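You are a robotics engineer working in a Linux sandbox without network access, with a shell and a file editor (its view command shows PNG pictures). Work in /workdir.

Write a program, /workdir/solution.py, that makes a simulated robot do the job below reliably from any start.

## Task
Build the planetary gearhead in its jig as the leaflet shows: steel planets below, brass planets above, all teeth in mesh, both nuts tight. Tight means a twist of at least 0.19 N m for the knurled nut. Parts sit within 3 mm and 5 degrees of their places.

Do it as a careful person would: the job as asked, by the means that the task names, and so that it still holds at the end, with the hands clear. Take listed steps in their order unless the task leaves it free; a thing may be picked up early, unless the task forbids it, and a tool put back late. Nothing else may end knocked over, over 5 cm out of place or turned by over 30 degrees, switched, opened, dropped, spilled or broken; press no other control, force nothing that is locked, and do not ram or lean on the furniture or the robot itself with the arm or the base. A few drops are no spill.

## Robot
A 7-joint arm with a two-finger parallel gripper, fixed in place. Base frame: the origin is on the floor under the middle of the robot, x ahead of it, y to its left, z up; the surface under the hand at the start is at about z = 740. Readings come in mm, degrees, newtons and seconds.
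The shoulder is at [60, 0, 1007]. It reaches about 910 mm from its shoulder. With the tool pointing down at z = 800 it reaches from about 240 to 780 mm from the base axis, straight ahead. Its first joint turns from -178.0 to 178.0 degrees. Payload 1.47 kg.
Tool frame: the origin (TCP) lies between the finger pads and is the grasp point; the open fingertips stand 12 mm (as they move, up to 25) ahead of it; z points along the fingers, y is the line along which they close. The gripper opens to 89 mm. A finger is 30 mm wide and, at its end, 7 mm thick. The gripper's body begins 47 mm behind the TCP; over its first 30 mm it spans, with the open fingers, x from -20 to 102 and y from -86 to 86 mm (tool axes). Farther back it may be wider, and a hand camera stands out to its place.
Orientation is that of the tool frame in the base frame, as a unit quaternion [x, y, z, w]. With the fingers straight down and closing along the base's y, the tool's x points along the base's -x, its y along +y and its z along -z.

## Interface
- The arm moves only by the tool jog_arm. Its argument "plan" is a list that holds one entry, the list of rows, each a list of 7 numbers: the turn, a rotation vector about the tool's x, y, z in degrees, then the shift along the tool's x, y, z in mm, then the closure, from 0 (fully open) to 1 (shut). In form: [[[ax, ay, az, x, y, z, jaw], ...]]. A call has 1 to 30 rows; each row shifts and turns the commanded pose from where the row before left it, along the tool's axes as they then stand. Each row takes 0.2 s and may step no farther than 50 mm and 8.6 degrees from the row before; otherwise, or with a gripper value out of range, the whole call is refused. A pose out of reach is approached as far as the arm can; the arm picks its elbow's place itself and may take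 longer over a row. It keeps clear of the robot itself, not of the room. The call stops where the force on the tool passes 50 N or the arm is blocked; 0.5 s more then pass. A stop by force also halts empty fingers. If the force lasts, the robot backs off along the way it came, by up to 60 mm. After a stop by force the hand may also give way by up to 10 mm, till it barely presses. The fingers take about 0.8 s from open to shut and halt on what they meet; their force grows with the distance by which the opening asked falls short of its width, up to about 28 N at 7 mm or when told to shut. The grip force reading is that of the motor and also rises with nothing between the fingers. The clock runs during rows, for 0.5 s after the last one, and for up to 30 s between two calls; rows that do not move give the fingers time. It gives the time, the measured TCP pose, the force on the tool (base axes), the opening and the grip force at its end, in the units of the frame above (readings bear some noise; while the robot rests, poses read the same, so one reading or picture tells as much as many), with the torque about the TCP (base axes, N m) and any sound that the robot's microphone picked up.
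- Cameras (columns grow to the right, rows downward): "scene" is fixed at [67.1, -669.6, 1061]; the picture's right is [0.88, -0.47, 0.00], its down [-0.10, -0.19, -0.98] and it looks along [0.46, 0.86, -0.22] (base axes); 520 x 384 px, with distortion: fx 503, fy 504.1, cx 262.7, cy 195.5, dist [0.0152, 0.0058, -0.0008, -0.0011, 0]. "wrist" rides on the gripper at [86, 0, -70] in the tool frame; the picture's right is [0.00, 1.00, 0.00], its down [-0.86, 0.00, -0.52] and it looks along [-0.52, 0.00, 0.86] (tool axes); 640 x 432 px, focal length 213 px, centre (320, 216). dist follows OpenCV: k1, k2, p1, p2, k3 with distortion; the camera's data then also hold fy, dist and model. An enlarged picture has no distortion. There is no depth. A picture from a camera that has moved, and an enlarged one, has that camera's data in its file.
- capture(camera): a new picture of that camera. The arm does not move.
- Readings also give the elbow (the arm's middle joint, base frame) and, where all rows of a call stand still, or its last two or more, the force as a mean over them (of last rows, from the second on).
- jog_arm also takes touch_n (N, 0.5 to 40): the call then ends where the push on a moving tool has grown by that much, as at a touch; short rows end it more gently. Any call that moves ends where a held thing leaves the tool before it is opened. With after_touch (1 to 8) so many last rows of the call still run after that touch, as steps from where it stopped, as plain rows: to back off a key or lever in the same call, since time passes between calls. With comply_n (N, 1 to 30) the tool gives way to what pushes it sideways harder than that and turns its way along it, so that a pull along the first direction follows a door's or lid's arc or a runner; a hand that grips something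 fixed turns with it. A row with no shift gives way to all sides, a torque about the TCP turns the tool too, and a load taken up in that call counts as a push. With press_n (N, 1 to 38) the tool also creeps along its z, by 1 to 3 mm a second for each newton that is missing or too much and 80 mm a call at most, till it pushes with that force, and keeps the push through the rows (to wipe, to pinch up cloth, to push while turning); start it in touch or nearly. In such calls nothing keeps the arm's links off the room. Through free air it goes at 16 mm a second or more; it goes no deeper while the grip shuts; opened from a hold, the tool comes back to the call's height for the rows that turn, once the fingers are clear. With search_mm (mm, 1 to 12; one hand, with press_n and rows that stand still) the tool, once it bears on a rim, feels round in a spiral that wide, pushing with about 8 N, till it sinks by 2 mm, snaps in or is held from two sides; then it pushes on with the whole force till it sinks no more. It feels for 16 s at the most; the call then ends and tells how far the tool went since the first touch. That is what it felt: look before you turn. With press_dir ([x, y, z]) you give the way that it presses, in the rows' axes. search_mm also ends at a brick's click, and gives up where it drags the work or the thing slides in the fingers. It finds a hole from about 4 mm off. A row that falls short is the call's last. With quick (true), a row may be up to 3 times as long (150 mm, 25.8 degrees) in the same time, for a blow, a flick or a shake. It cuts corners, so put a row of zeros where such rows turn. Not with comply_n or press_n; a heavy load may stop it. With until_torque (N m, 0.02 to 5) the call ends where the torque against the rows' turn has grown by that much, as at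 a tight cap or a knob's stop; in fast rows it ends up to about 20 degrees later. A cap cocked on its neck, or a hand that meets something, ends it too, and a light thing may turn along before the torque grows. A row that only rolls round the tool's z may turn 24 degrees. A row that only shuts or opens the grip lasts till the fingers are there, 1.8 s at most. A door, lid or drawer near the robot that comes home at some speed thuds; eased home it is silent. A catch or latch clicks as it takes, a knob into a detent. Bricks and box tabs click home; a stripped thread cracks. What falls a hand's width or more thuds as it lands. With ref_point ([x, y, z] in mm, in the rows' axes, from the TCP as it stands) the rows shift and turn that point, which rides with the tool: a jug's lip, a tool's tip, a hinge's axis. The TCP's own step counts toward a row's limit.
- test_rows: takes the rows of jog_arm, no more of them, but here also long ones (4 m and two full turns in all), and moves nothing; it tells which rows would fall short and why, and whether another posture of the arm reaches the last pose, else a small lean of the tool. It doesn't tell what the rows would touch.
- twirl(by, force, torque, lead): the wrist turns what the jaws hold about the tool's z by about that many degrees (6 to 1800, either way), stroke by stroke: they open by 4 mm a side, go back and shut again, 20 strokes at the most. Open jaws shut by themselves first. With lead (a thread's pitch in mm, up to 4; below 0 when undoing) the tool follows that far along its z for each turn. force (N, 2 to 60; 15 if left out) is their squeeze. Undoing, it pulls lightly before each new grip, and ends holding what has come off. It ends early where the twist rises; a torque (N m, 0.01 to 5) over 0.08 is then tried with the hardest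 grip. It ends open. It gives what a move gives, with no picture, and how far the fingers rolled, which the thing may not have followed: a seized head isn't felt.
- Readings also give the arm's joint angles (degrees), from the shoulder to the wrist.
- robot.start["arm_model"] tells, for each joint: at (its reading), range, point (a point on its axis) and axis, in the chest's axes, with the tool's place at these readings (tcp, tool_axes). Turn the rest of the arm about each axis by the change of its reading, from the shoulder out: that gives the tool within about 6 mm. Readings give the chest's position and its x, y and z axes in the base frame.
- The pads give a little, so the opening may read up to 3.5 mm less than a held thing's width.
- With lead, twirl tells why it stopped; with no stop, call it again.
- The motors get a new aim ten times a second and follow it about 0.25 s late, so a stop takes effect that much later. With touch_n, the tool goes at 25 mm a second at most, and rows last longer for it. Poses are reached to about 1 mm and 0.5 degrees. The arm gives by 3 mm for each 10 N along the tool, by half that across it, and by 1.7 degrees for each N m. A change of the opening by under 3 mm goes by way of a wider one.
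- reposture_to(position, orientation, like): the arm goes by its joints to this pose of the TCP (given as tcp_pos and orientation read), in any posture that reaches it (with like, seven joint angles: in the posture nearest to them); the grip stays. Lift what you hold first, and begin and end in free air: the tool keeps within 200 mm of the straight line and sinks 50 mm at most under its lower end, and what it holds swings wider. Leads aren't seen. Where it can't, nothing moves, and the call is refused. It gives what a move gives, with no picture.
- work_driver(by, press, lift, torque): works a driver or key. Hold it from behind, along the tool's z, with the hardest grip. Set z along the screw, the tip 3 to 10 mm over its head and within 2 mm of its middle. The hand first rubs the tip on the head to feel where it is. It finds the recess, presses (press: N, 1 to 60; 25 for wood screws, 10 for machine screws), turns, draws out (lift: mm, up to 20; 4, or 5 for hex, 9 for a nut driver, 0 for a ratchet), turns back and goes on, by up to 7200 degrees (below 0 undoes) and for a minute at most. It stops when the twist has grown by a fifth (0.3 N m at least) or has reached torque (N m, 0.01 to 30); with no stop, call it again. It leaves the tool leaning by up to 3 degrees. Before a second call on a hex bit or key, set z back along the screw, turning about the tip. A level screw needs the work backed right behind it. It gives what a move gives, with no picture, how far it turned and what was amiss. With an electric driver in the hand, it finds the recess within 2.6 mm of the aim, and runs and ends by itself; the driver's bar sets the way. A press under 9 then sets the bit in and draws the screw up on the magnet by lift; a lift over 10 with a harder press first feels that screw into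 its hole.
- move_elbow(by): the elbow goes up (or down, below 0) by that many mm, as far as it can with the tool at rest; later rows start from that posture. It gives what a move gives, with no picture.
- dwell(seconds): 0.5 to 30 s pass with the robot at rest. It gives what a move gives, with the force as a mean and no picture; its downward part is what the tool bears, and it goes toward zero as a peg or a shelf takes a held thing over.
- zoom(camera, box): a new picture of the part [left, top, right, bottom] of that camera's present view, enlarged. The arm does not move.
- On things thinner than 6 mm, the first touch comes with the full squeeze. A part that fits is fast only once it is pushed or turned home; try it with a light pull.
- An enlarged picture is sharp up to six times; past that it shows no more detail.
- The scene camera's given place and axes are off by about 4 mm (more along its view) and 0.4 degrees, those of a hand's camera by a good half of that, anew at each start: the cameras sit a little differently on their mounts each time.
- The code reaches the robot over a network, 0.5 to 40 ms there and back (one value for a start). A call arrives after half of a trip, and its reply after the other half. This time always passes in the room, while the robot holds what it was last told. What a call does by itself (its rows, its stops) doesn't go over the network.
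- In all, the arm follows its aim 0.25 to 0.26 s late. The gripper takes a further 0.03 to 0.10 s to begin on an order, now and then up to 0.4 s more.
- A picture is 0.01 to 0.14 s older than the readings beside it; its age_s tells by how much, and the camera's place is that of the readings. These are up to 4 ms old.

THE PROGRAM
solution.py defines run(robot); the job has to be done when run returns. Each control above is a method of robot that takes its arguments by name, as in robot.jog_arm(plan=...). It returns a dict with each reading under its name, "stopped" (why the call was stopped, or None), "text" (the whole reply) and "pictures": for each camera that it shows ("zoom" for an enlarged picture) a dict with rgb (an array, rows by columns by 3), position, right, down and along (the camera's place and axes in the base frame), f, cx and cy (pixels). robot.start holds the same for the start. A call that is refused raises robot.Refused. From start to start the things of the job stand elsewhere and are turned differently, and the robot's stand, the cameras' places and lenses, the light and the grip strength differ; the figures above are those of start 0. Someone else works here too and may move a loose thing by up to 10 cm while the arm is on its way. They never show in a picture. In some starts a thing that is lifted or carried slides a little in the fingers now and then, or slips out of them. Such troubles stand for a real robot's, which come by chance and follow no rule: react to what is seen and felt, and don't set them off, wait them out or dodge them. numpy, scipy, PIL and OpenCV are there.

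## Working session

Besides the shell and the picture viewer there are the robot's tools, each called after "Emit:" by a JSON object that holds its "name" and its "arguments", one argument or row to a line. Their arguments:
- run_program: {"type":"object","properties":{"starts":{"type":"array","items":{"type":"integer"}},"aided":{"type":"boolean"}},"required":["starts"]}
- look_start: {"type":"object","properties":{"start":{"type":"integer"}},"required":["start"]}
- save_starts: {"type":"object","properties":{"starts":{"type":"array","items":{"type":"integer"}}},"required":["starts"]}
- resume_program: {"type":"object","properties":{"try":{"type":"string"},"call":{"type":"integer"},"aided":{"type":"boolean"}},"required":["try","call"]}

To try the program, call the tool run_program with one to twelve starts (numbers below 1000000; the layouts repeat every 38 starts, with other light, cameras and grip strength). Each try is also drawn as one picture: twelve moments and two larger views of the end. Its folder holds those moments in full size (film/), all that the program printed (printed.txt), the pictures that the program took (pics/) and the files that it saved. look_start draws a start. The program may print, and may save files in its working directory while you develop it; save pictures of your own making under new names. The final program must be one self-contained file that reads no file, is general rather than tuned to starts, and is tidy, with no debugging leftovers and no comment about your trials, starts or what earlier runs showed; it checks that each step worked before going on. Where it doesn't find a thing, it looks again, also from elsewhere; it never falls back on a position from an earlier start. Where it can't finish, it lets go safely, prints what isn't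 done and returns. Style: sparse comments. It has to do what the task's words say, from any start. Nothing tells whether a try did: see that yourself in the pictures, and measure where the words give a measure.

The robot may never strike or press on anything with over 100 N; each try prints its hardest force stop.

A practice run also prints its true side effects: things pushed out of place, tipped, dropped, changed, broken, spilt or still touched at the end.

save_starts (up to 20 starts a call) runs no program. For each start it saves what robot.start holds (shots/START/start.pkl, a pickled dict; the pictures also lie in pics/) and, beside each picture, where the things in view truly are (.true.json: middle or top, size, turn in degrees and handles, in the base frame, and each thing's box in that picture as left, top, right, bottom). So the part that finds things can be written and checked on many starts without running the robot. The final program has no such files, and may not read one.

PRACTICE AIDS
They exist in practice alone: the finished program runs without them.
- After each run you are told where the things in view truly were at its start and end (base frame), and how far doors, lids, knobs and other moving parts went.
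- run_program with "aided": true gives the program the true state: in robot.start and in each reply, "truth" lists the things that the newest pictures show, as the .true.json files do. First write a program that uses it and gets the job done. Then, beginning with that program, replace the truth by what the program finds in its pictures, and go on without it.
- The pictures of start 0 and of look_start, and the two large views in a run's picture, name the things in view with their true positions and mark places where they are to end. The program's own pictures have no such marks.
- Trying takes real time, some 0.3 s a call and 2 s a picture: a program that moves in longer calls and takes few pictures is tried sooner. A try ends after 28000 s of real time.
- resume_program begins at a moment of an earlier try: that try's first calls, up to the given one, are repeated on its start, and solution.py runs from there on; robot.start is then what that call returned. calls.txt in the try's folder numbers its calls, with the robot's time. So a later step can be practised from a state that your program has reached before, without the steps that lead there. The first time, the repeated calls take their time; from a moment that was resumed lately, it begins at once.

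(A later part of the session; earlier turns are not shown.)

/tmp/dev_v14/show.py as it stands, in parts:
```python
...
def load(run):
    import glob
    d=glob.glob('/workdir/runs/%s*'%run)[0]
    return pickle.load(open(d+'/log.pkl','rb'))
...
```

```bash
cd /workdir && sed -n 288,506p dev/c_task.py
```

```text
            if not self.missing(kind):
                self.lost.pop(kind, None)
            part = choose([p for p in self.loose if p.kind is kind])
            if not part:
                continue
            views = self.two_views(part.pose.p, 250, 85, 70 * (attempt > 0))
            self.ground.add(views)
            self.take_stock(views)
            part = choose([p for p in self.loose if p.kind is kind and all(shows(v, p) for v in views)])
            if part and part.fit < 0.75:
                self.loose.remove(part)
                part = self.adopt(self.scan(kind, part.middle, 14))
            if part:
                return part
        raise Lost(f'no {kind.label} was found')

    def free_spots(self, part):
        """Spots on the bench, the roomy ones near the part first."""
        spots = np.array([FOOT + polar(r, a) for r in range(360, 640, 20) for a in range(-42, 43, 3)])
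        spots = spots[spots[:, 0] > 400] * [1, 1, 0] + UP * self.bench
        room = cKDTree(self.obstacles()[:, :2]).query(spots[:, :2])[0] - part.kind.radius
        return spots[np.argsort(0.04 * np.linalg.norm(spots - part.middle, axis=1) - np.minimum(room, 55))]


# ---------------------------------------------------------------- handling

class Hand(Cell):
    """Picks parts up and puts them in place."""

    def place_costs(self, kind, target, offset, points, slack):
        boxes, out = hand_boxes(kind.width, kind.width + slack), {}
        for heading in kind.grips:
            aim = Aim.of(target * grip_of(kind, heading, offset))
            if aim.in_reach():
                out[heading] = (risk(clearance(aim, boxes, points)) + 0.004 * abs(offset)
                                + 2e-4 * abs(aim.heading - azimuth(aim.p)))
        return out

    def pick_cost(self, part, grip, points, width):
        aim, boxes = Aim.of(part.pose * grip), hand_boxes(width, width + 8)
        if not (aim.in_reach() and aim.backed(25).in_reach()) or lowest(aim, boxes) < self.bench + 0.3:
            return np.inf
        tried = sum(np.linalg.norm(aim.p - a.p) < 12 and abs(wrap(aim.heading - a.heading)) < 25 for a in self.failed)
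        return risk(clearance(aim, boxes, points) - 2) + 2e-4 * abs(aim.heading - azimuth(aim.p)) + 0.3 * tried

    def direct_grip(self, part, target, slack):
        """The grip that suits both the part's place and its target, that target turned to suit, and the pick's cost."""
        kind, points, options = part.kind, self.obstacles(part), []
        here, there = near(points, part.pose.p), near(points, target.p)
        for offset in (0, 3, -3, 6, -6) if kind in (STEEL, BRASS) else (0,):
            places = self.place_costs(kind, target, offset, there, slack)
            for heading in kind.grips:
                pick = self.pick_cost(part, grip_of(kind, heading, offset), here, kind.width)
                pick += 0.004 * abs(wrap(heading, 180)) * (kind.period == 180)
                options += [(pick + cost, cost - min(places.values()) + pick, heading, offset, h - heading)
                            for h, cost in places.items() if (h - heading) % kind.period == 0]
        _, avoidable, heading, offset, turn = min(options)
        note('plan', kind.name, _, avoidable, heading, offset, turn)
        return grip_of(kind, heading, offset), target * upright([0, 0, 0], turn), avoidable

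    def any_grip(self, part, points):
        """The best grip for just moving the part, its width and its cost; the hand leans to reach far."""
        kind, best, points = part.kind, (None, 0, np.inf), with_walls(points)
        for grip, width, cost in [] if part.fallen else upright_grips(part):
            stud = [part.pose.apply([-np.sign(grip.p[0]) * STUD, 0, 95])] * (width < kind.width)
            cost += self.pick_cost(part, grip, np.vstack([points, *stud]), width)
            best = min(best, (grip, width, cost), key=lambda option: option[2])
        for grip, width, cost in sorted(stray_grips(part), key=lambda option: option[2]) if part.astray else []:
            if cost < best[2]:
                cost += self.pick_cost(part, grip, points, width)
            if cost < best[2] and clearance(grip, hand_boxes(width + 4, width + 8), kind.body.points) > 0:
                best = grip, width, cost
        return best

    def make_room(self, part):
        """Stands the part on a free spot within reach, or first moves a neighbour that is in the fingers' way."""
        @functools.lru_cache(None)
        def best(p, *without):
            return self.any_grip(p, near(self.obstacles(p, *without), p.pose.p, 220))

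        options = [(best(part)[2], part)]
        if options[0][0] > 1.0:
            others = [p for p in self.loose if p is not part and p.kind is not STAND
                      and apart(p.pose.p, part.pose.p) < p.kind.radius + part.kind.radius + 45]
            options += [(best(p)[2] + best(part, p)[2] + 0.3, p) for p in others]
        part = min(options, key=lambda option: option[0])[1]
        grip, width, cost = best(part)
        if cost > 6:
            self.mirages.append((part.kind, part.middle))
            raise Trouble(f'the fingers cannot get at the {part.kind.label}')
        note('make room', part.kind.name, cost, Aim.of(part.pose * grip).heading, Aim.of(part.pose * grip).lean, grip.inverse().apply(part.kind.body.middle), standing(part.kind, grip.inverse()), width)
        self.pick(part, grip, width)
        self.set_down()

    def look_at(self, part):
        kind = part.kind
        if part.fallen:
            return self.arm.look(part.middle, kind.body.size + 8)
        if kind is SUN:
            return self.arm.look(part.pose.apply(UP * 21), 17)
        return self.arm.look(part.face, kind.radius + 5)

    def confirm(self, part):
        """A last look from just above, unless the stack hides the part from there."""
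        kind, view = part.kind, self.look_at(part)
        if part.astray and Relief(self.built, part.middle, self.bench).open_share(view, part.shape, part.pose) < 0.75:
            return
        pose, _ = refine(part.shape, [view], best_of(part.shape, [view], shifted([part.pose], 2, 0.5), 0.2))
        fit = crispness(part.shape, view, pose) / (kind.any_way if part.fallen else kind.usual)
        keep_fit('before', kind.name, view, pose)
        note('before', kind.name, pose.p, pose.p - part.pose.p, wrap(pose.yaw - part.pose.yaw), 'fit', fit)
        if fit < 0.4:
            self.mirages += [(kind, part.middle)] * part.astray
            raise Trouble(f'the {kind.label} is no longer where it was')
        if not part.fallen:
            part.pose = Pose(pose.p, part.pose.R) if kind is NUT else pose

    def pick(self, part, grip, width):
        arm, kind = self.arm, part.kind
        rise = tip_ahead(width) + 10 - grip.inverse().apply(kind.body.points)[:, 2].min()
        arm.jaw = 1 - (width + 8) / OPEN
        self.failed.append(Aim.of(part.pose * grip))
        self.travel(self.failed[-1].backed(rise))
        self.confirm(part)
        aim = Aim.of(part.pose * grip)
        arm.settle(aim.backed(min(rise, 25)))
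        arm.glide(aim, touch_n=5)
        if np.linalg.norm(arm.pose.p - aim.p) > 3.5:
            arm.glide(aim.backed(rise))
            raise Trouble(f'the fingers met something beside the {kind.label}')
        arm.set_gap(0)
        note('gripped', arm.pose.p - aim.p, arm.gap, arm.force)
        if abs(arm.gap - width) > 3:
            arm.set_gap(max(width, arm.gap) + 8)
            arm.glide(aim.backed(rise))
            raise Trouble(f'the grip on the {kind.label} failed')
        view = self.look_at(part)
        self.loose.remove(part)
        self.failed.pop()
        self.lost.pop(kind, None)
        self.part, self.hold = part, Hold(part, view, arm.gap)
        keep_fit('hand', kind.name, view, view.tool * self.hold.pose)
        note('hold', kind.name, self.hold.pose.p - (view.tool.inverse() * part.pose).p, self.hold.crisp / kind.usual)
        self.lift()

    def lift(self):
        """Draws the held part up gently: off the bench, or out of the stack and off the studs."""
        arm = self.arm
        self.check_grip()
        foot = self.part.pose.p
        if 20 < apart(foot, self.jig.p) < 60 and self.part.middle[2] < self.bench + JIG_TOP:
            arm.glide(arm.aim.shifted(UP * 4 + 7 * unit((foot - self.jig.p) * [1, 1, 0])), comply=3)
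        by = self.stud_top + 3 - foot[2] if self.built[1:] and apart(foot, self.jig.p) < 60 else 15
        if by > 1:
            arm.glide(arm.aim.shifted(UP * by), step=8, comply=30 if by == 15 else 3)
            self.check_grip()

    def in_hand(self):
        """Measures whether the part has slid or tipped in the fingers."""
        self.check_grip()
        view = self.look_at(self.part)
        note('old', self.hold.pose.p)
        tipped = self.hold.update(view)
        keep_fit('hand', self.part.kind.name, view, view.tool * self.hold.pose)
        note('hand', self.part.kind.name, self.hold.pose.p, tipped, 'crisp', crispness(self.hold.shape, view, view.tool * self.hold.pose) / self.hold.crisp, 'gap', self.arm.gap)
        if tipped > 6:
            raise Trouble(f'the {self.part.kind.label} has tipped in the fingers')

    def tool_for(self, pose):
        return Aim.of(pose * self.hold.pose.inverse())

    def height_over(self, target):
        self.check_grip()
        return self.part.pose.p[2] - target.p[2]

    def release(self, slack):
        arm, part = self.arm, self.part
        if arm.gap < 2.5:
            self.check_grip()
        if arm.force[2] > 2.5:
            arm.glide(arm.aim.shifted(UP * 0.25 * arm.force[2]))
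        arm.set_gap(arm.gap + slack)
        self.part = None
        arm.glide(arm.aim.backed(20), step=7)
        return part

    def free_place(self):
        """An aim that stands the held part on a free spot. The hand pitches sideways, where the wrist has room."""
        arm, part, held = self.arm, self.part, self.hold.pose
        pitch, _, below = standing(part.kind, held)
        boxes, points = hand_boxes(arm.gap, arm.gap + 8), self.obstacles()
        now = np.clip(arm.aim.heading - azimuth(arm.aim.p), -120, 120)
        aside = min(90, ROLL_LIMIT - 4 - abs(pitch))
        turns = [now] * int(abs(pitch) < 12) + sorted((aside, -aside), key=lambda turn: abs(turn - now))
        for spot, turn in itertools.product(self.free_spots(part), turns):
            aim = Aim.pitched(LEVEL, azimuth(spot) + turn, pitch)
            aim = aim.shifted(spot - (aim * held).apply(part.kind.body.middle))
            aim = aim.at_height(self.bench + max(below, aim.p[2] - lowest(aim, boxes)))
            if aim.in_reach() and clearance(aim, boxes, points) > 20 and aim.limb_room(points) > 15:
                return aim
        raise Trouble('there is no free spot on the bench')

    def set_down(self):
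        """Puts the held part on the bench, feeling for it."""
        arm = self.arm
        self.hold.width = arm.gap
        self.lift()
        for _ in range(3):
            aim = self.free_place()
            self.travel(aim.shifted(UP * 30))
            arm.glide(aim.shifted(-UP * 10), step=4, touch_n=9 if self.part.kind is HOUSING else 3)
            self.check_grip()
            note('set down', arm.pose.p - aim.p, aim.p, aim.heading, aim.lean, arm.joints)
            if arm.pose.p[2] < aim.p[2] + 9:
                break
            self.take_stock(self.two_views(self.part.middle, 250, 85))
        part = self.release(8)
        erect = upright([*part.pose.p[:2], self.bench], part.pose.yaw)
        self.loose.append(Part(part.kind, part.pose, astray=True) if part.fallen else Part(part.kind, erect))
```

```bash
cd /workdir && ls runs | tail -12 && cat dev/show.py && cat dev/final.py && grep -v '^\s*$' runs/020_start3/printed.txt | cut -c1-200 | head -150
```

```text
018_start10
018_start13
018_start5
018_start8
019_start1
019_start10
019_start11
019_start18
020_start13
020_start18
020_start2
020_start3
# usage: show.py run_dir [cols scale] [tags or call numbers...]  -> /tmp/a.png with overlays
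import sys,pickle
exec(open('/workdir/dev/a_vision.py').read())
def load(run):
    import glob
    d=glob.glob('/workdir/runs/%s*'%run)[0]
    return pickle.load(open(d+'/log.pkl','rb'))
def picture(L,n):
    p=list(L[n][2]['pictures'].values())[-1];return dict(p,rgb=cv2.imdecode(p['rgb'],1) if n else p['rgb'])
def overlay(im,v,kind,pose,col=(255,0,0)):
    P,_,_=SHAPES[kind].seen_from(pose.inverse().apply(v.camera.p))
    for q in v.project(pose.apply(P)): cv2.circle(im,tuple(int(x) for x in np.round(q*16)),10,col,-1,cv2.LINE_AA,4)
def montage(ims,cols,sc,out='/tmp/a.png'):
    h=max(i.shape[0] for i in ims);w=max(i.shape[1] for i in ims)
    o=np.zeros((h*((len(ims)+cols-1)//cols),w*cols,3),'u1')
    for k,i in enumerate(ims): o[k//cols*h:k//cols*h+i.shape[0],k%cols*w:k%cols*w+i.shape[1]]=i
    cv2.imwrite(out,cv2.resize(o,None,fx=sc,fy=sc,interpolation=cv2.INTER_AREA if sc<1 else cv2.INTER_CUBIC)[...,::-1])
bright=lambda im:(255*(im/255)**.7).astype('u1')
if __name__=='__main__':
    L,F=load(sys.argv[1]);cols,sc=int(sys.argv[2]),float(sys.argv[3]);sel=sys.argv[4:]
    ns=[n for n in range(1,len(L)) if not isinstance(L[n][2],str) and L[n][2]['pictures']]
    def want(n):
        for s in sel:
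            if s[0].isdigit():
                a=[int(x) for x in s.split('-')]
                if a[0]<=n<=a[-1]: return True
            elif any(f[2]==n and s in f[0]+' '+f[1] for f in F): return True
        return not sel
    ims=[]
    for n in filter(want,ns):
        p=picture(L,n);im=bright(p['rgb']);v=View(p,np.zeros(6));t=str(n)
        for f in F:
            if f[2]==n:
                v.camera=Pose(f[3],f[4]);overlay(im,v,f[1],Pose(f[5],f[6]));t+=' '+f[0]+' '+f[1]
        if im.shape[1]==640 and p['f']>220: im=im[:,80:560].copy()
        cv2.putText(im,t[:40],(4,18),0,.6,(255,255,0),2);ims.append(im)
    print(len(ims));montage(ims,cols,sc)
"""Builds the clean solution: drops logging statements (and blocks that hold nothing else)."""
import ast,sys
src=''.join(open('/workdir/dev/%s.py'%f).read().rstrip('\n')+'\n\n\n' for f in ('a_vision','b_arm','b_parts','b_find','c_task')).rstrip('\n')+'\n'
def is_log(n):
    if isinstance(n,ast.Expr) and isinstance(n.value,ast.Call):
        return ast.unparse(n.value.func) in ('note','keep_fit','self.robot.capture')
    if isinstance(n,(ast.For,ast.If)) and not n.orelse: return all(map(is_log,n.body))
    return False
drop=set()
for n in ast.walk(ast.parse(src)):
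    if isinstance(n,ast.stmt) and is_log(n): drop|=set(range(n.lineno,n.end_lineno+1))
out=''.join(l for i,l in enumerate(src.splitlines(True),1) if i not in drop)
out=out.replace('self.name, self.shape, self.body = name, SHAPES','self.shape, self.body = SHAPES')
ast.parse(out)
open(sys.argv[1],'w').write(out)
for i,l in enumerate(out.splitlines(),1):
    if len(l)>120: print(i,len(l),l)
print(len(out.splitlines()),'lines')
[30] unwound [38.2, -5.3, 2.7, 113.0, 0.3, 72.3, -94.3]
[46] jig [540.36  98.61 740.21] -90.04 [ 1.71  3.75  3.76  0.22  0.12 -0.02] 27 0.15
[46] stock 16 [] ste 1.22 ste 1.18 hou 1.09 nut 1.07 sta 1.06 bra 1.00 rin 1.00 nut 0.98 bra 0.98 out 0.96 rin 0.95 ste 0.93 mid 0.90 cov 0.90 bra 0.87 sun 0.75
[46] DROPS {'ring': ['jig', 0, 'jig'], 'output': [45]}
[50] stock 16 [] hou 1.23
[50] plan housing 0.09 0.0 0 0 180
[52] before housing [417.18  38.39 740.21] [-0.38  0.36  0.  ] 0.11 fit 1.48
[55] gripped [0.34 0.26 0.27] 60.0 [-0.08 -0.06 -0.3 ]
[56] hold housing [0.07 0.2  0.  ] 0.89
[59] TROUBLE Trouble('the output housing has shifted in the fingers') 
Mishap: the output housing has shifted in the fingers.
While setting a part down: the output housing slipped out of the fingers.
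[65] unwound [-31.7, -5.9, -1.3, 113.0, -0.2, 72.7, -34.1]
[69] stock 16 [] hou 1.27 ste 1.09 ste 1.03 bra 0.87
[73] stock 16 [] hou 1.26
[77] stock 16 [] hou 1.26
[77] plan housing 0.09 0.0 0 0 180
[79] before housing [ 453.16 -247.65  740.24] [-0.58  0.04  0.  ] 0.12 fit 1.4
[82] gripped [-0.23  0.18 -0.52] 59.9 [-0.26 -0.46  0.28]
[83] hold housing [-0.68 -0.02 -0.  ] 1.01
[86] old [-0.41  0.09 37.18]
[86] hand housing [-0.36  0.11 37.19] 0.23 crisp 1.0 gap 59.9
[87] above [ 0.04 -0.34 -0.05] [-0.32  0.36  0.  ]
[88] insert housing 0.35 [-0.04  0.17  0.35] [-0.3  0.5 -2.4]  the force on the tool changed by
[94] inspect housing [0.75 0.54 0.48] yaw -0.16 tilt 0.63 fit 1.31
In place: output housing.
[98] stock 15 [] out 1.12
[98] plan output 0.42 0.0 37.5 0 240.0
[100] before output [512.79 402.28 740.22] [-0.63 -0.42  0.  ] 0.19 fit 1.29
[104] gripped [0.04 0.05 0.43] 42.4 [-0.06 -0.06 -0.15]
[105] hold output [-0.3  -0.03 -0.01] 1.24
[111] TRUTH dropped output [([421.0, 411.0, 756.0], 71)]
[112] TROUBLE Trouble('the output carrier slipped out of the fingers') 
Mishap: the output carrier slipped out of the fingers.
[117] stock 14 ['output'] sta 1.01
[125] scan output [417.43 400.71 752.  ] 43.62 | [424.68 413.18 754.5 ] tilt 70 fit 0.84 | [399.49 379.71 768.61] tilt 108 fit 0.49
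[125] make room output 0.59 34.78 [39.31 -5.16  0.  ] [ 1.97  0.   35.81] (np.float64(-36.0), np.float64(3.000000000000007), np.float64(56.410467779278356)) 43.0
[127] before output [439.53 432.24 745.97] [ 0.06 -0.55 -0.  ] -0.24 fit 1.02
[130] gripped [-0.38 -0.46  0.32] 42.2 [-0.36  0.09  0.46]
[131] hold output [-0.89  0.28 -0.1 ] 0.87
[135] set down [-0.11 -0.29  1.05] [388.26 322.73 796.6 ] 132.0 [-26.75 -24.09   0.  ] [42.3, 23.4, 17.6, 120.4, -48.8, 61.1, -39.1]
[138] TRUTH set down output [([401.0, 310.0, 772.0], 0)]
[142] stock 15 [] out 1.21
[142] plan output 0.42 0.01 37.5 0 240.0
[144] before output [400.89 307.67 740.22] [ 0.05 -0.94  0.  ] -0.14 fit 1.43
[147] gripped [-0.44 -0.02 -0.18] 42.7 [-0.01 -0.11 -0.02]
[148] hold output [-0.57 -0.23 -0.01] 1.38
[151] old [-0.22  0.06 69.53]
[151] hand output [-0.15 -0.02 69.52] 0.1 crisp 0.9 gap 42.7
[152] above [ 0.59 -0.16  0.14] [-0.17  0.09  0.  ]
[153] insert output -1.06 [-1.27 -0.49 -1.06] [ 0.2 -0.4 -0.1] : the force on the tool changed b
[159] inspect output [0.83 0.64 0.49] yaw 0.12 tilt 0.91 fit 1.14
In place: output carrier.
[163] stock 14 [] ste 1.45 sta 0.76
[163] plan steel 0.18 0.0 15 -3 120
[165] before steel [627.64 225.68 740.22] [-0.81 -0.44  0.  ] -0.2 fit 1.5
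[169] gripped [-0.2   0.02  0.63] 18.9 [ 0.1   0.1  -0.08]
[170] hold steel [-0.15  0.02  0.  ] 1.5
[173] old [-3.18  0.09 29.63]
[173] hand steel [-3.15  0.1  29.63] 0.11 crisp 1.07 gap 18.9
[174] above [-0.43 -0.36  0.09] [-0.02  0.38  0.  ]
[175] insert steel 9.39 [-0.17 -0.11  9.39] [0.3 0.6 0.4]  the force on the tool changed by
[176] press {'comply_n': 1} -0.32 [ 0.04 -0.45 -0.32] [-1.01 -0.13  3.26] 
[177] old [-3.15  0.1  29.63]
[177] hand steel [-3.16  0.12 29.63] 0.11 crisp 1.08 gap 18.9
[184] stage [0.22 0.44 8.68] yaw -94.74 tilt 0.82 fit 0.52
[184] inspect steel [ 0.01  0.18 -0.14] yaw 2.46 tilt 0.31 fit 1.51
In place: steel planet.
[188] stock 13 [] ste 1.37 bra 1.17
[188] plan steel 0.17 0.0 345 -3 -180
[190] before steel [ 389.16 -101.71  740.22] [-0.9  -0.33  0.  ] 0.15 fit 1.54
[195] gripped [-0.36  0.27 -0.66] 18.7 [ 0.09  0.23 -0.03]
[196] hold steel [-0.06 -0.21  0.  ] 1.66
[199] old [-3.13  0.13 28.98]
[199] hand steel [-3.14  0.13 28.98] 0.05 crisp 1.05 gap 18.7
[201] above [0.16 0.29 0.05] [ 0.14  0.27 -0.  ]
[202] insert steel 9.95 [0.74 0.11 9.95] [-0.5 -0.8 -0.3]  the force on the tool changed by
[203] press {'comply_n': 1} -0.94 [-0.18  0.12 -0.94] [-1.02 -0.97  3.37] 
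[204] old [-3.14  0.13 28.98]
[204] hand steel [-3.2   0.14 28.83] 0.8 crisp 0.59 gap 18.7
[211] stage [0.12 0.78 8.68] yaw -96.82 tilt 0.7 fit 0.52
[211] inspect steel [-0.04 -0.26  0.56] yaw -3.88 tilt 0.3 fit 1.41
In place: steel planet.
[215] stock 12 [] ste 1.33
[215] plan steel 0.14 0.0 345 -6 -270
[217] before steel [ 533.99 -178.77  740.22] [-0.47 -0.    0.  ] -0.02 fit 1.73
[221] gripped [-0.37  0.71  0.34] 18.7 [-0.1  -0.16  0.31]
[222] hold steel [-0.29 -0.55  0.  ] 1.69
[225] old [-5.76  0.07 29.56]
[225] hand steel [-5.76  0.07 29.56] 0.08 crisp 0.91 gap 18.7
[227] above [-0.04 -0.21 -0.34] [ 0.06  0.22 -0.  ]
[228] insert steel 9.16 [-0.04 -0.27  9.16] [-1.8 -0.5 -0.1]  the force on the tool changed by
[229] press {'comply_n': 1} -1.15 [ 0.01 -0.27 -1.15] [-1.25 -0.32  3.22] 
[230] old [-5.76  0.07 29.56]
[230] hand steel [-5.76  0.09 29.56] 0.09 crisp 1.0 gap 18.7
[237] stage [0.6  0.13 8.69] yaw -95.37 tilt 0.38 fit 0.72
[237] inspect steel [-0.09 -0.08 -0.19] yaw 3.1 tilt 0.05 fit 1.48
In place: steel planet.
[241] stock 11 [] rin 1.13
[241] plan ring 0.2 0.13 204 0 0
[243] before ring [681.14  71.62 740.22] [-0.89  0.48  0.  ] -0.11 fit 1.24
[246] gripped [ 0.32 -0.16 -0.09] 59.8 [ 0.21 -0.04  0.2 ]
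[247] hold ring [ 0.07 -0.38 -0.01] 1.16
[250] TROUBLE Trouble('the toothed ring slipped out of the fingers') 
Mishap: the toothed ring slipped out of the fingers.
[255] stock 11 [] sta 0.89 rin 1.02 cov 0.97 bra 0.89
[259] stock 11 [] rin 1.20 bra 1.10
[263] stage [0.63 0.35 8.68] yaw -95.32 tilt 1.09 fit 0.75
[267] stock 11 [] rin 1.20 bra 1.09
[267] plan ring 0.27 0.2 -36 0 0
[269] before ring [637.08  89.21 740.24] [-0.8  -0.24  0.  ] -0.01 fit 1.35
[273] gripped [-0.31 -0.36  0.18] 60.1 [ 0.04 -0.1   0.15]
[274] hold ring [-0.36 -0.12 -0.01] 1.21
[277] old [ 0.13 -0.1  26.95]
[277] hand ring [ 0.16 -0.06 26.94] 0.13 crisp 0.94 gap 60.1
[278] above [ 0.24  0.19 -0.38] [ 0.02  0.14 -0.  ]
[279] insert ring 65.32 [ 0.2   0.08 65.32] [ 0.2 -0.3 -1.4]  the force on the tool changed by
[280] press {'comply_n': 1} 49.42 [-1.1  -0.32 49.42] [-0.63 -0.04 -0.3 ] 
[281] press {'comply_n': 1} 24.12 [-1.25 -0.19 24.12] [ 0.24 -0.03 -2.11] 
[282] press {'comply_n': 1} -0.58 [-1.05  0.21 -0.58] [ 0.19 -0.04 -1.64] 
[283] old [ 0.16 -0.06 26.94]
[283] hand ring [ 0.13 -0.03 26.93] 0.08 crisp 0.91 gap 60.1
[289] stage [0.04 0.39 8.68] yaw -95.8 tilt 0.85 fit 0.68
[289] inspect ring [-0.43  0.63  0.01] yaw 0.06 tilt 0.1 fit 1.16
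In place: toothed ring.
[289] sun pose [-0.05  0.33  8.68] [ -6.78  -7.67 -10.51]
[293] stock 10 [] sun 1.29 mid 1.15
[293] plan middle 0.37 0.01 52.5 0 240.0
[295] before middle [585.56 472.5  740.21] [-0.91 -0.27 -0.  ] -0.25 fit 1.43
[299] gripped [0.22 0.05 0.23] 42.5 [-0.19 -0.14  0.15]
[300] hold middle [-0.38  0.09 -0.01] 1.38
[303] TROUBLE Trouble('the middle carrier slipped out of the fingers') 
Mishap: the middle carrier slipped out of the fingers.
[304] sun pose [-0.05  0.33  8.68] [ -6.78  -7.67 -10.51]
[308] stock 9 ['middle'] sta 1.23
[337] stock 10 ['middle'] sta 1.05 bra 0.93 cov 1.04 bra 0.90 sun 0.80 nut 0.93 rin 0.90 nut 0.82 bra 0.78 mid 0.52
[341] stock 10 [] sun 0.85 mid 0.74
[349] scan middle [622.62 420.28 750.31] 14 | [622.9  420.78 761.18] tilt 177 fit 0.91 | [624.01 420.78 750.31] tilt 0 fit 0.67
[349] make room middle 1.15 -64.44 [34.48 14.59 -0.  ] [-3.96 -0.   13.66] (np.float64(76.0), np.float64(65.0), np.float64(25.561136696929868)) 43.0
[351] before middle [621.57 422.44 771.27] [-0.96  1.52  0.  ] -1.73 fit 0.77
[354] gripped [-0.16 -0.15 -0.07] 42.6 [-0.02 -0.13 -0.2 ]
[355] hold middle [-1.13  0.55  0.  ] 0.59
[360] TROUBLE Trouble('the middle carrier slipped out of the fingers') 
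Mishap: the middle carrier slipped out of the fingers.
[361] sun pose [-0.05  0.33  8.68] [ -6.78  -7.67 -10.51]
[365] stock 10 [] mid 1.18
[369] stock 10 [] mid 1.27
[373] stage [0.1  0.22 8.68] yaw -95.72 tilt 0.86 fit 0.65
[373] sun pose [-0.05  0.22  8.68] [ -6.69  -7.54 -10.35]
[377] stock 10 [] mid 1.22
```

```bash
cd /workdir && cat dev/z_log.py && cat dev/calls.py && cat > /tmp/tr.py <<'E'
import sys,pickle,numpy as np
run,name=sys.argv[1],sys.argv[2]
L,F=pickle.load(open('/workdir/runs/%s/log.pkl'%run,'rb'))
last=None
for n,(m,a,r) in enumerate([x[:3] for x in L]):
    if isinstance(r,str): continue
    t=r.get('truth')
    if not t: continue
    things=t if isinstance(t,list) else sum([v for v in t.values() if isinstance(v,list)],[])
    for th in things:
        if name in str(th.get('name','')):
            key=tuple(np.round(th.get('middle',th.get('top'))))
            if last is None or np.linalg.norm(np.array(key)-last)>2:
                print(n,m,{k:v for k,v in th.items() if k not in('box','handles')},'tcp',r['tcp_pos'])
                last=np.array(key)
E
python3 /tmp/tr.py 020_start3 stand; echo; python3 /tmp/tr.py 020_start18 'output carrier'; echo;  python3 /tmp/tr.py 020_start13 'output carrier'
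```

```text
# ---- development logging
import pickle as _pk, time as _time, os as _os
np.set_printoptions(precision=2, suppress=True, linewidth=220)
_LOG = []
_FITS = []


class _Rec:
    def __init__(self, robot, replay=None, upto=0):
        self._r, self.Refused = robot, robot.Refused
        self._replay, self._upto, self._n = replay, upto, 0
        self.start = replay[0][2] if replay else robot.start
        _LOG.append(('start', {}, self.start))

    def __getattr__(self, name):
        def call(**k):
            self._n += 1
            if self._n <= self._upto:
                n, _, out = self._replay[self._n]
                assert n == name, ('replay differs', self._n, n, name)
                if isinstance(out, str):
                    _LOG.append((name, k, out))
                    raise self.Refused(out)
                out = dict(out)
                out['pictures'] = {c: dict(p, rgb=cv2.imdecode(p['rgb'], 1)) for c, p in out['pictures'].items()}
            else:
                try:
                    out = getattr(self._r, name)(**k)
                except self.Refused as e:
                    _LOG.append((name, k, str(e)))
                    raise
            keep = dict(out)
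            keep['pictures'] = {c: dict(p, rgb=cv2.imencode('.png', np.asarray(p['rgb']))[1]) for c, p in out.get('pictures', {}).items()}
            _LOG.append((name, k, keep))
            return out
        return call


def note(*a):
    print('[%d]' % (len(_LOG) - 1), *[round(float(x), 2) if isinstance(x, (float, np.floating)) else x for x in a])


def keep_fit(tag, kind, view, pose):
    _FITS.append((tag, kind, len(_LOG) - 1, view.camera.p, view.camera.R, pose.p, pose.R))


_run = run


def run(robot):
    replay = _pk.load(open(REPLAY[0], 'rb'))[0] if REPLAY else None
    t = _time.time()
    try:
        _run(_Rec(robot, replay, REPLAY[1] if REPLAY else 0))
    finally:
        _pk.dump((_LOG, _FITS), open('log.pkl', 'wb'))
        print('real', round(_time.time() - t), 's, cpu', round(_time.process_time()))
import sys
exec(open('/workdir/dev/show.py').read().split("if __name__")[0])
np.set_printoptions(precision=2,suppress=True,linewidth=220)
L,F=load(sys.argv[1])
for n in range(int(sys.argv[2]),min(len(L),int(sys.argv[3])+1)):
    name,k,o=L[n]
    if isinstance(o,str): print(n,name,'REFUSED',o);continue
    if name=='zoom' or name=='capture': print(n,name);continue
    R=Rotation.from_quat(o['orientation']).as_matrix()
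    s=''
    if name=='jog_arm':
        rows=np.array(k['plan'][0]);s='%d rows d=%s r=%s jaw %.2f %s'%(len(rows),R@rows[:,3:6].sum(0),R@rows[:,:3].sum(0),rows[-1,6],{a:b for a,b in k.items() if a!='plan'})
    else: s=str(k)
    q=Pose([0,0,0],R@np.diag([1,-1,-1.]))
    print(n,name[:4],s,'->t%.1f'%o['t'],np.array(o['tcp_pos']),'h%.1f'%q.yaw,lean_of(q.R[:,2])[:2],'F',np.array(o['force']),'gap',o['finger_gap'],(o['stopped'] or '')[:50])

AttributeError: 'NoneType' object has no attribute 'rint'

The above exception was the direct cause of the following exception:

Traceback (most recent call last):
  File "/tmp/tr.py", line 12, in <module>
    key=tuple(np.round(th.get('middle',th.get('top'))))
              ~~~~~~~~^^^^^^^^^^^^^^^^^^^^^^^^^^^^^^^^
TypeError: loop of ufunc does not support argument 0 of type NoneType which has no callable rint method
AttributeError: 'NoneType' object has no attribute 'rint'

The above exception was the direct cause of the following exception:

Traceback (most recent call last):
  File "/tmp/tr.py", line 12, in <module>
    key=tuple(np.round(th.get('middle',th.get('top'))))
              ~~~~~~~~^^^^^^^^^^^^^^^^^^^^^^^^^^^^^^^^
TypeError: loop of ufunc does not support argument 0 of type NoneType which has no callable rint method
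AttributeError: 'NoneType' object has no attribute 'rint'

The above exception was the direct cause of the following exception:

Traceback (most recent call last):
  File "/tmp/tr.py", line 12, in <module>
    key=tuple(np.round(th.get('middle',th.get('top'))))
              ~~~~~~~~^^^^^^^^^^^^^^^^^^^^^^^^^^^^^^^^
TypeError: loop of ufunc does not support argument 0 of type NoneType which has no callable rint method
```

```bash
cd /workdir && cat > /tmp/tr.py <<'E'
import sys,pickle,numpy as np
run,name=sys.argv[1],sys.argv[2]
L,F=pickle.load(open('/workdir/runs/%s/log.pkl'%run,'rb'))
last=None;seen=None
for n,(m,a,r) in enumerate([x[:3] for x in L]):
    if isinstance(r,str): continue
    t=r.get('truth')
    if not t: continue
    things=t if isinstance(t,list) else sum([v for v in t.values() if isinstance(v,list)],[])
    for th in things:
        if name in str(th.get('name','')):
            k=[v for kk,v in th.items() if isinstance(v,(list,tuple)) and len(v)==3][0]
            key=np.array(k,float)
            if last is None or np.linalg.norm(key-last)>2:
                print(n,'(prev seen',seen,')',m,{k:v for k,v in th.items() if k not in('box','handles')},'tcp',r['tcp_pos'])
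                last=np.array(key)
            seen=n
E
python3 /tmp/tr.py 020_start3 stand; echo; python3 /tmp/tr.py 020_start18 'output carrier' | head; echo;  python3 /tmp/tr.py 020_start13 'output carrier' | head
```

```text
17 (prev seen None ) jog_arm {'name': 'carrier stand', 'centre': [523.0, 321.0, 752.0], 'size': [140.0, 68.0, 24.0], 'yaw': -100.0, 'tilt': 0, 'foot_top_z': [740.0, 764.0]} tcp [523.1, 87.4, 1001.4]

0 (prev seen None ) start {'name': 'output carrier', 'centre': [716.0, 351.0, 772.0], 'size': [43.0, 43.0, 64.0], 'yaw': 178.0, 'tilt': 0, 'foot_top_z': [740.0, 804.0]} tcp [381.8, -306.2, 1069.6]
97 (prev seen 96 ) jog_arm {'name': 'output carrier', 'centre': [643.0, 256.0, 769.0], 'size': [43.0, 43.0, 64.0], 'yaw': -86.0, 'tilt': 134, 'foot_top_z': [726.0, 813.0]} tcp [709.7, 348.5, 838.1]
149 (prev seen 148 ) jog_arm {'name': 'output carrier', 'centre': [642.0, 256.0, 784.0], 'size': [43.0, 43.0, 64.0], 'yaw': -85.0, 'tilt': 133, 'foot_top_z': [740.0, 827.0]} tcp [645.8, 278.2, 789.8]
150 (prev seen 149 ) jog_arm {'name': 'output carrier', 'centre': [642.0, 255.0, 799.0], 'size': [43.0, 43.0, 64.0], 'yaw': -85.0, 'tilt': 133, 'foot_top_z': [755.0, 842.0]} tcp [645.7, 277.9, 805.3]
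151 (prev seen 150 ) jog_arm {'name': 'output carrier', 'centre': [405.0, 272.0, 791.0], 'size': [43.0, 43.0, 64.0], 'yaw': -43.0, 'tilt': 63, 'foot_top_z': [757.0, 825.0]} tcp [405.6, 272.3, 814.5]
153 (prev seen 152 ) jog_arm {'name': 'output carrier', 'centre': [404.0, 274.0, 760.0], 'size': [43.0, 43.0, 64.0], 'yaw': -42.0, 'tilt': 66, 'foot_top_z': [727.0, 792.0]} tcp [404.3, 274.0, 782.6]
154 (prev seen 153 ) jog_arm {'name': 'output carrier', 'centre': [406.0, 276.0, 756.0], 'size': [43.0, 43.0, 64.0], 'yaw': -69.0, 'tilt': 71, 'foot_top_z': [721.0, 790.0]} tcp [404.5, 273.9, 782.8]
177 (prev seen 176 ) jog_arm {'name': 'output carrier', 'centre': [407.0, 276.0, 770.0], 'size': [43.0, 43.0, 64.0], 'yaw': -69.0, 'tilt': 71, 'foot_top_z': [736.0, 805.0]} tcp [419.9, 265.5, 781.8]
178 (prev seen 177 ) jog_arm {'name': 'output carrier', 'centre': [407.0, 275.0, 786.0], 'size': [43.0, 43.0, 64.0], 'yaw': -69.0, 'tilt': 71, 'foot_top_z': [751.0, 820.0]} tcp [420.0, 265.2, 797.5]
179 (prev seen 178 ) jog_arm {'name': 'output carrier', 'centre': [402.0, 277.0, 802.0], 'size': [43.0, 43.0, 64.0], 'yaw': -63.0, 'tilt': 2, 'foot_top_z': [768.0, 835.0]} tcp [398.3, 281.0, 821.2]

0 (prev seen None ) start {'name': 'output carrier', 'centre': [651.0, 97.0, 772.0], 'size': [43.0, 43.0, 64.0], 'yaw': -39.0, 'tilt': 0, 'foot_top_z': [740.0, 804.0]} tcp [381.0, -363.0, 1051.9]
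120 (prev seen 119 ) jog_arm {'name': 'output carrier', 'centre': [608.0, 13.0, 772.0], 'size': [43.0, 43.0, 64.0], 'yaw': 64.0, 'tilt': 180, 'foot_top_z': [740.0, 804.0]} tcp [649.4, 96.6, 838.0]
175 (prev seen 174 ) jog_arm {'name': 'output carrier', 'centre': [608.0, 13.0, 787.0], 'size': [43.0, 43.0, 64.0], 'yaw': 64.0, 'tilt': 180, 'foot_top_z': [755.0, 819.0]} tcp [621.8, 12.3, 784.5]
176 (prev seen 175 ) jog_arm {'name': 'output carrier', 'centre': [609.0, 14.0, 802.0], 'size': [43.0, 43.0, 64.0], 'yaw': 64.0, 'tilt': 180, 'foot_top_z': [770.0, 835.0]} tcp [622.6, 12.7, 800.2]
177 (prev seen 176 ) jog_arm {'name': 'output carrier', 'centre': [434.0, -75.0, 822.0], 'size': [43.0, 43.0, 64.0], 'yaw': 163.0, 'tilt': 77, 'foot_top_z': [787.0, 856.0]} tcp [433.3, -75.8, 835.8]
178 (prev seen 177 ) jog_arm {'name': 'output carrier', 'centre': [435.0, -75.0, 790.0], 'size': [43.0, 43.0, 64.0], 'yaw': 163.0, 'tilt': 77, 'foot_top_z': [755.0, 825.0]} tcp [434.6, -75.7, 803.8]
179 (prev seen 178 ) jog_arm {'name': 'output carrier', 'centre': [435.0, -75.0, 759.0], 'size': [43.0, 43.0, 64.0], 'yaw': 163.0, 'tilt': 77, 'foot_top_z': [725.0, 794.0]} tcp [434.8, -75.5, 773.1]
180 (prev seen 179 ) jog_arm {'name': 'output carrier', 'centre': [436.0, -76.0, 756.0], 'size': [43.0, 43.0, 64.0], 'yaw': 166.0, 'tilt': 71, 'foot_top_z': [718.0, 794.0]} tcp [434.8, -75.6, 773.1]
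204 (prev seen 203 ) jog_arm {'name': 'output carrier', 'centre': [435.0, -76.0, 770.0], 'size': [43.0, 43.0, 64.0], 'yaw': 166.0, 'tilt': 71, 'foot_top_z': [732.0, 808.0]} tcp [438.8, -67.5, 786.9]
205 (prev seen 204 ) jog_arm {'name': 'output carrier', 'centre': [435.0, -76.0, 785.0], 'size': [43.0, 43.0, 64.0], 'yaw': 166.0, 'tilt': 71, 'foot_top_z': [747.0, 823.0]} tcp [439.1, -67.5, 802.0]
```

```bash
cd /workdir && OMP_NUM_THREADS=1 python3 dev/calls.py 020_start18 92 99; echo; OMP_NUM_THREADS=1 python3 dev/calls.py 020_start13 115 122; grep -v '^\s*$' runs/020_start18/printed.txt | sed -n 1,40p | cut -c1-200; ls runs/020_start18
```

```text
92 zoom
93 jog_ 12 rows d=[137.82 321.52  21.81] r=[-0.02  0.02  0.  ] jaw 0.26 {} ->t166.3 [641.2 381.4 919. ] h-90.2 [ 0.16 -0.  ] F [ 0.8  0.2 -0.2] gap 66.4 
94 zoom
95 jog_ 5 rows d=[ 24.55 -45.1    0.91] r=[-0.05  0.    0.03] jaw 0.26 {} ->t167.9 [664.4 335.5 920.3] h-90.2 [ 0.16 -0.  ] F [0.1 0.2 0.4] gap 66.4 
96 zoom
97 jog_ 18 rows d=[ 17.36  38.54 -81.75] r=[ -7.24  -7.36 110.76] jaw 0.43 {} ->t174.0 [709.7 348.5 838.1] h21.1 [ 2.97 -7.14] F [ 0.7  0.5 -0.5] gap 50.5 
98 zoom
99 capture

115 zoom
116 jog_ 6 rows d=[94.81 63.51 22.71] r=[-0.   0.1 -0. ] jaw 0.26 {} ->t204.0 [595.8  52.6 921.7] h90.3 [-0.08 -0.08] F [ 0.4 -0.2  0.6] gap 65.4 
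117 zoom
118 jog_ 6 rows d=[110.6    1.87  -1.1 ] r=[ 0.02  0.02 -0.05] jaw 0.26 {} ->t205.9 [708.5  54.6 920. ] h90.3 [-0.08 -0.08] F [-0.1 -0.7 -1. ] gap 65.4 
119 zoom
120 jog_ 19 rows d=[ 10.97  57.79 -82.45] r=[  -0.31    0.59 -121.78] jaw 0.43 {} ->t211.9 [649.4  96.6 838. ] h-31.4 [0.28 0.16] F [ 0.5 -0.6 -0.2] gap 50.2 
121 zoom
122 capture
[44] jig [540.61  -0.18 740.04] -90.01 [-1.22 -0.34 -2.03  0.01  0.22  0.08] 28 0.12
[44] stock 16 [] ste 1.24 ste 1.23 ste 1.22 sta 1.17 rin 1.12 cov 1.11 nut 1.09 rin 1.03 bra 1.02 nut 1.02 bra 0.97 mid 0.96 sun 0.95 bra 0.92 hou 0.88 out 0.86
[44] DROPS {}
[48] stock 16 [] hou 1.21 ste 1.04
[48] plan housing 0.1 0.01 0 0 0
[50] before housing [317.    72.1  740.06] [-0.01  0.13  0.  ] 0.33 fit 1.37
[53] gripped [ 0.23 -0.42 -0.36] 60.3 [-0.26 -0.03  0.18]
[54] hold housing [-0.42  0.36  0.  ] 0.99
[57] TROUBLE Trouble('the output housing slipped out of the fingers') 
Mishap: the output housing slipped out of the fingers.
[62] stock 16 [] hou 1.25 ste 1.07 bra 1.04 ste 1.02
[66] stock 16 [] hou 1.25 ste 1.08
[70] stock 16 [] hou 1.23 ste 1.11
[70] plan housing 0.1 0.01 0 0 0
[72] before housing [322.87  71.04 740.06] [-0.04 -0.65 -0.  ] 0.25 fit 1.38
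[77] gripped [0.65 0.17 0.24] 60.1 [-0.65 -0.39  0.79]
[78] hold housing [-0.01  0.85 -0.  ] 1.0
[82] old [-0.32  0.25 38.32]
[82] hand housing [-0.68  0.17 41.12] 0.59 crisp 1.02 gap 60.1
[85] above [ 0.68 -0.09 -0.04] [-0.63  0.09  0.  ]
[86] insert housing -0.44 [-0.16  0.38 -0.44] [ 0.   0.6 -1.7]  the force on the tool changed by
[92] inspect housing [ 0.33 -0.78  0.34] yaw -0.03 tilt 0.6 fit 1.2
In place: output housing.
[96] stock 15 [] out 1.09
[96] plan output inf inf 7.5 0 0.0
[96] make room output 0.08 20.94 [ 2.86 -7.47  0.  ] [-2.78 -0.   43.41] (np.float64(8.000000000000002), np.float64(0.0), np.float64(69.37725415165238)) 42.6
[98] before output [716.37 350.87 740.04] [-0.55 -0.18  0.  ] 0.35 fit 0.06
[98] TROUBLE Trouble('the output carrier is no longer where it was') 
Mishap: the output carrier is no longer where it was.
[103] stock 14 ['output'] sun 0.94
[132] stock 14 ['output'] ste 1.25 ste 1.02 bra 1.00 sun 0.86 rin 1.17 cov 1.07 ste 1.07 nut 1.05 sta 1.03 mid 1.01 nut 0.91 bra 0.90 bra 0.79 rin 0.76
[140] scan output [650.9  263.53 752.  ] 43.62 | [641.47 252.73 772.98] tilt 134 fit 1.15
[140] make room output 1.36 76.3 [ -2.56 -20.97   0.  ] [-25.97   0.     1.31] (np.float64(76.0), np.float64(64.99999999999997), np.float64(41.895202319377724)) 43.0
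[142] before output [630.42 237.68 791.13] [-0.07 -0.03 -0.  ] -0.51 fit 1.21
[147] gripped [-0.5  -0.06  0.23] 42.7 [-0.04 -0.12  0.29]
[148] hold output [-2.04 -0.49  0.16] 1.15
[153] set down [-0.46  0.12 -1.34] [405.61 273.77 783.97] -41.0 [-49.86 -57.36   0.  ] [55.4, 40.9, 14.1, 117.6, -72.9, 91.4, 161.2]
[156] TRUTH set down output [([406.0, 276.0, 756.0], 71)]
[160] stock 14 ['output'] mid 1.07
[168] scan output [413.11 271.03 752.  ] 43.62 | [402.88 277.8  753.54] tilt 70 fit 0.85 | [436.37 252.76 768.24] tilt 108 fit 0.63
calls.txt
film
film.png
log.pkl
pics
printed.txt
solution.py
```

```bash
cd /workdir && cat dev/b_arm.py
```

```text
# ---------------------------------------------------------------- the arm

OPEN = 89.0
SHOULDER = np.array([60.0, 0.0, 1007.0])
FLIP = np.diag([1.0, -1.0, -1.0])
CAMERA = np.array([85.6, 0.0, -70.0])
LEVEL = np.zeros(3)
ROLL_LIMIT = 160.0
STRETCH = (150.0, 638.0)
UPPER_ARM, FOREARM = 295.0, 350.0


class Trouble(Exception):
    """A step went wrong and may be tried again."""


class Lost(Exception):
    """The job cannot go on."""


def tip_ahead(gap):
    """How far the fingertips stand ahead of the TCP."""
    return np.sqrt(55.0 ** 2 - (gap / 2 - 9.0) ** 2) - 30.0


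def azimuth(p):
    return float(np.degrees(np.arctan2(p[1] - SHOULDER[1], p[0] - SHOULDER[0])))


def hand_boxes(shut, wide):
    """Room that the hand needs between two openings: x from, x to, |y| from, |y| to, farthest z."""
    tip, out = max(tip_ahead(shut), tip_ahead(wide)), wide / 2
    boxes = [(-15, 15, shut / 2, out + 7, tip), (-11, 11, shut / 2, out + 14, tip - 8.5),
             (-24, 30, -1, 52, -47), (28, 104, -1, 22, -47), (-48, 104, -1, 56, -77)]
    for rise in range(0, 36, 4):
        outer = min(out + 16 + (rise + 2) * (1.58 - 0.01 * wide), 58 + 0.33 * wide)
        boxes.append((-13, 13, shut / 2 - rise, outer, tip - 41 - rise))
    return np.array(boxes, float)


def clearance(tool, boxes, points):
    """Least distance (below 0: overlap) of the points from the hand, as it comes along its z."""
    local = (points - tool.p) @ tool.R
    local = local[(np.abs(local[:, 1]) < 110) & (np.abs(local[:, 0] - 28) < 100)]
    local = local[(local[:, 2] < -20) | (np.abs(local[:, 0]) < 25 + np.abs(boxes[boxes[:, 4] > -45, :2]).max())]
    if not len(local):
        return 25.0
    x, y, z = local[:, :1], np.abs(local[:, 1:2]), local[:, 2:]
    apart = np.stack([np.maximum(boxes[:, 0] - x, x - boxes[:, 1]), np.maximum(boxes[:, 2] - y, y - boxes[:, 3]),
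                      z - boxes[:, 4]])
    distance = np.linalg.norm(np.maximum(apart, 0), axis=0) + np.minimum(apart.max(0), 0)
    return float(min(distance.min(), 25.0))


def lowest(tool, boxes):
    """Height of the hand's lowest corner."""
    x, y, z = tool.R[2]
    drop = np.minimum(x * boxes[:, 0], x * boxes[:, 1]) - abs(y) * boxes[:, 3] + z * boxes[:, 4]
    return float(tool.p[2] + drop.min())


class Aim(Pose):
    """A tool pose. The heading of the tool's x is not wrapped, so it also fixes the wrist's roll."""

    def __init__(self, p, heading, lean=LEVEL):
        self.heading, self.lean = float(heading), np.array(lean, float)
        super().__init__(p, rot(lean) @ rot_z(heading) @ FLIP)

    @staticmethod
    def pitched(p, heading, pitch):
        """The fingers are tipped toward the heading, which lifts the camera."""
        return Aim(p, heading, polar(-pitch, heading + 90))

    @staticmethod
    def of(pose, near=None):
        near = azimuth(pose.p) if near is None else near
        turned = Pose(pose.p, pose.R @ FLIP)
        return Aim(pose.p, near + wrap(turned.yaw - near), lean_of(turned.R[:, 2]))

    def shifted(self, by):
        return Aim(self.p + by, self.heading, self.lean)

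    def at_height(self, z):
        return self.shifted(UP * (z - self.p[2]))

    def backed(self, by):
        return self.shifted(-by * self.R[:, 2])

    def toward(self, other, t, turn=None):
        turn = t if turn is None else turn
        return Aim(self.p + t * (other.p - self.p), self.heading + turn * (other.heading - self.heading),
                   self.lean + turn * (other.lean - self.lean))

    def wrist(self):
        """The wrist's place, from the shoulder."""
        flange = self.p - 247.0 * self.R[:, 2]
        inward = SHOULDER - flange
        return flange + 76.0 * unit(inward - (inward @ self.R[:, 2]) * self.R[:, 2]) - SHOULDER

    def stretch(self):
        return float(np.linalg.norm(self.wrist()))

    def bend(self):
        """Angle between the forearm and the tool, below 0 where the wrist has flipped over."""
        way, span = unit(self.wrist()), self.stretch()
        along = np.clip((span ** 2 + FOREARM ** 2 - UPPER_ARM ** 2) / (2 * span * FOREARM), -1, 1)
        across, over, z = np.sqrt(1 - along ** 2), unit(UP - way[2] * way), self.R[:, 2]
        angle = np.degrees(np.arccos((along * way - across * over) @ z))
        return float(angle if (across * way + along * over) @ z < 0.1 else -angle)

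    def limb_room(self, points):
        """Least distance of the points from the wrist and the forearm."""
        joints = [self.backed(120).p, self.backed(270).p, SHOULDER + self.wrist(), SHOULDER]
        line = np.vstack([np.linspace(a, b, 15) for a, b in zip(joints, joints[1:])])
        return float(cKDTree(line).query(points)[0].min()) - 60.0

    def in_reach(self):
        return (STRETCH[0] < self.stretch() < STRETCH[1] - 4 and self.bend() > 26
                and abs(azimuth(self.p) - self.heading) + np.linalg.norm(self.lean) <= ROLL_LIMIT)

    def pulled_in(self):
        """The nearest aim at this height that the arm reaches."""
        turn = azimuth(self.p)
        aim = Aim(self.p, turn + np.clip(self.heading - turn, -ROLL_LIMIT, ROLL_LIMIT), self.lean)
        for _ in range(3):
            aim = aim.shifted(polar(np.clip(aim.stretch(), *STRETCH) - aim.stretch(), turn))
        return aim


class Arm:
    """pose is the last reading; aim is the commanded pose, from which rows go on."""

    def __init__(self, robot):
        self.robot = robot
        self.mount, self.offset = np.zeros(6), np.zeros(3)
        self.jaw, self.sightings = 0.0, []
        self.read(robot.start)
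        view = self.view(robot.start['pictures']['wrist'])
        self.focal, self.centre, self.size = view.f, view.centre, view.size

    def read(self, reply, expected=None, steady=False):
        measured = Pose(reply['tcp_pos'] + self.offset, Rotation.from_quat(reply['orientation']).as_matrix())
        self.joints = reply['joint angles']
        self.pose = Aim.of(measured, azimuth(measured.p) - self.joints[6] if expected is None else expected.heading)
        self.gap = float(reply['finger_gap'])
        self.force = np.array(reply.get('mean force', reply['force']), float)
        self.reply = reply
        self.stopped = reply['stopped'] or ('out of reach' if 'out of reach' in reply['text'] else '')
        if expected is None or self.stopped or np.linalg.norm(rotvec(expected.R.T @ measured.R)) > 0.8:
            self.aim = self.pose
        else:
            steady = steady and np.linalg.norm(expected.p - measured.p) < 1.3
            self.aim = expected.toward(self.pose, 0.4 if steady else 1.0, 0.3)

    def view(self, picture):
        """The picture as a view. The readings are brought into line with the camera's places, which lie a bit off."""
        view, tool = View(picture, self.mount), self.pose
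        self.sightings.append(np.r_[view.told.p - tool.apply(CAMERA) + self.offset, rotvec(tool.R.T @ view.told.R)])
        mean = np.mean(self.sightings, axis=0)
        change, self.offset = mean[:3] - self.offset, mean[:3]
        self.pose, self.aim = self.pose.shifted(change), self.aim.shifted(change)
        self.camera = Pose(CAMERA, rot(mean[3:]))
        view.tool = view.told * self.camera.inverse()
        return view

    def run(self, rows, **options):
        rows = np.array(rows, float)
        for i in range(0, len(rows), 30):
            batch, expected = rows[i:i + 30], self.aim
            for row in batch:
                expected = Aim.of(expected * Pose(row[3:6], rot(row[:3])), expected.heading)
            steady = 'comply_n' in options or not batch[:, :6].any()
            self.read(self.robot.jog_arm(plan=[batch.tolist()], **options), expected, steady)
            if self.stopped:
                return

    def still(self, count=1):
        return [[0, 0, 0, 0, 0, 0, self.jaw]] * count

    def rows_through(self, aims, step, turn=8.0):
        rows, last = [], self.aim
        for aim in aims:
            tipping = np.linalg.norm(aim.lean - last.lean)
            count = max(np.linalg.norm(aim.p - last.p) / step, (abs(aim.heading - last.heading) + tipping) / turn)
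            count = max(1, int(np.ceil(count)))
            previous = last
            for i in range(count):
                here = last.toward(aim, (i + 1) / count)
                change = previous.inverse() * here
                rows.append([*rotvec(change.R), *change.p, self.jaw])
                previous = here
            last = aim
        return rows

    def move(self, *aims, step=40.0, **options):
        self.run(self.rows_through(aims, step) + self.still(), **options)

    def glide(self, aim, step=5.0, comply=30.0, **options):
        """A short move in the compliant mode, which lands more exactly."""
        self.run(self.rows_through([aim], step, 3.0), comply_n=comply, **options)

    def settle(self, aim):
        for _ in range(3):
            self.glide(aim)
            if np.linalg.norm((aim.p - self.aim.p) * [1, 1, 0.5]) < 0.25:
                return

    def press(self, force, rows, **options):
        self.run(self.still(rows), press_n=force, **options)

    def set_gap(self, gap):
        self.jaw = float(np.clip(1 - gap / OPEN, 0, 1))
        self.run(self.still(2))

    def unwind(self, aim):
        """Goes by the joints to the aim, with the elbow up."""
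        turn = azimuth(aim.p)
        try:
            self.read(self.robot.reposture_to(
                position=aim.p.tolist(), orientation=Rotation.from_matrix(aim.R).as_quat().tolist(),
                like=[turn, 0.0, 0.0, 110.0, 0.0, 70.0, turn - aim.heading]), aim)
        except self.robot.Refused:
            self.move(aim)

    def look(self, point, radius):
        """An enlarged picture of the ball about the point."""
        d = (self.pose * self.camera).inverse().apply(point)
        middle = self.centre + self.focal * d[:2] / d[2]
        half = radius * self.focal * np.linalg.norm(d) / d[2] ** 2
        half = np.clip(half / self.size[1], 1 / 12, 0.5) * self.size
        middle = np.clip(middle, half, self.size - half)
        box = [int(round(v)) for v in (*(middle - half), *(middle + half))]
        return self.view(self.robot.zoom(camera='wrist', box=box)['pictures']['zoom'])
```

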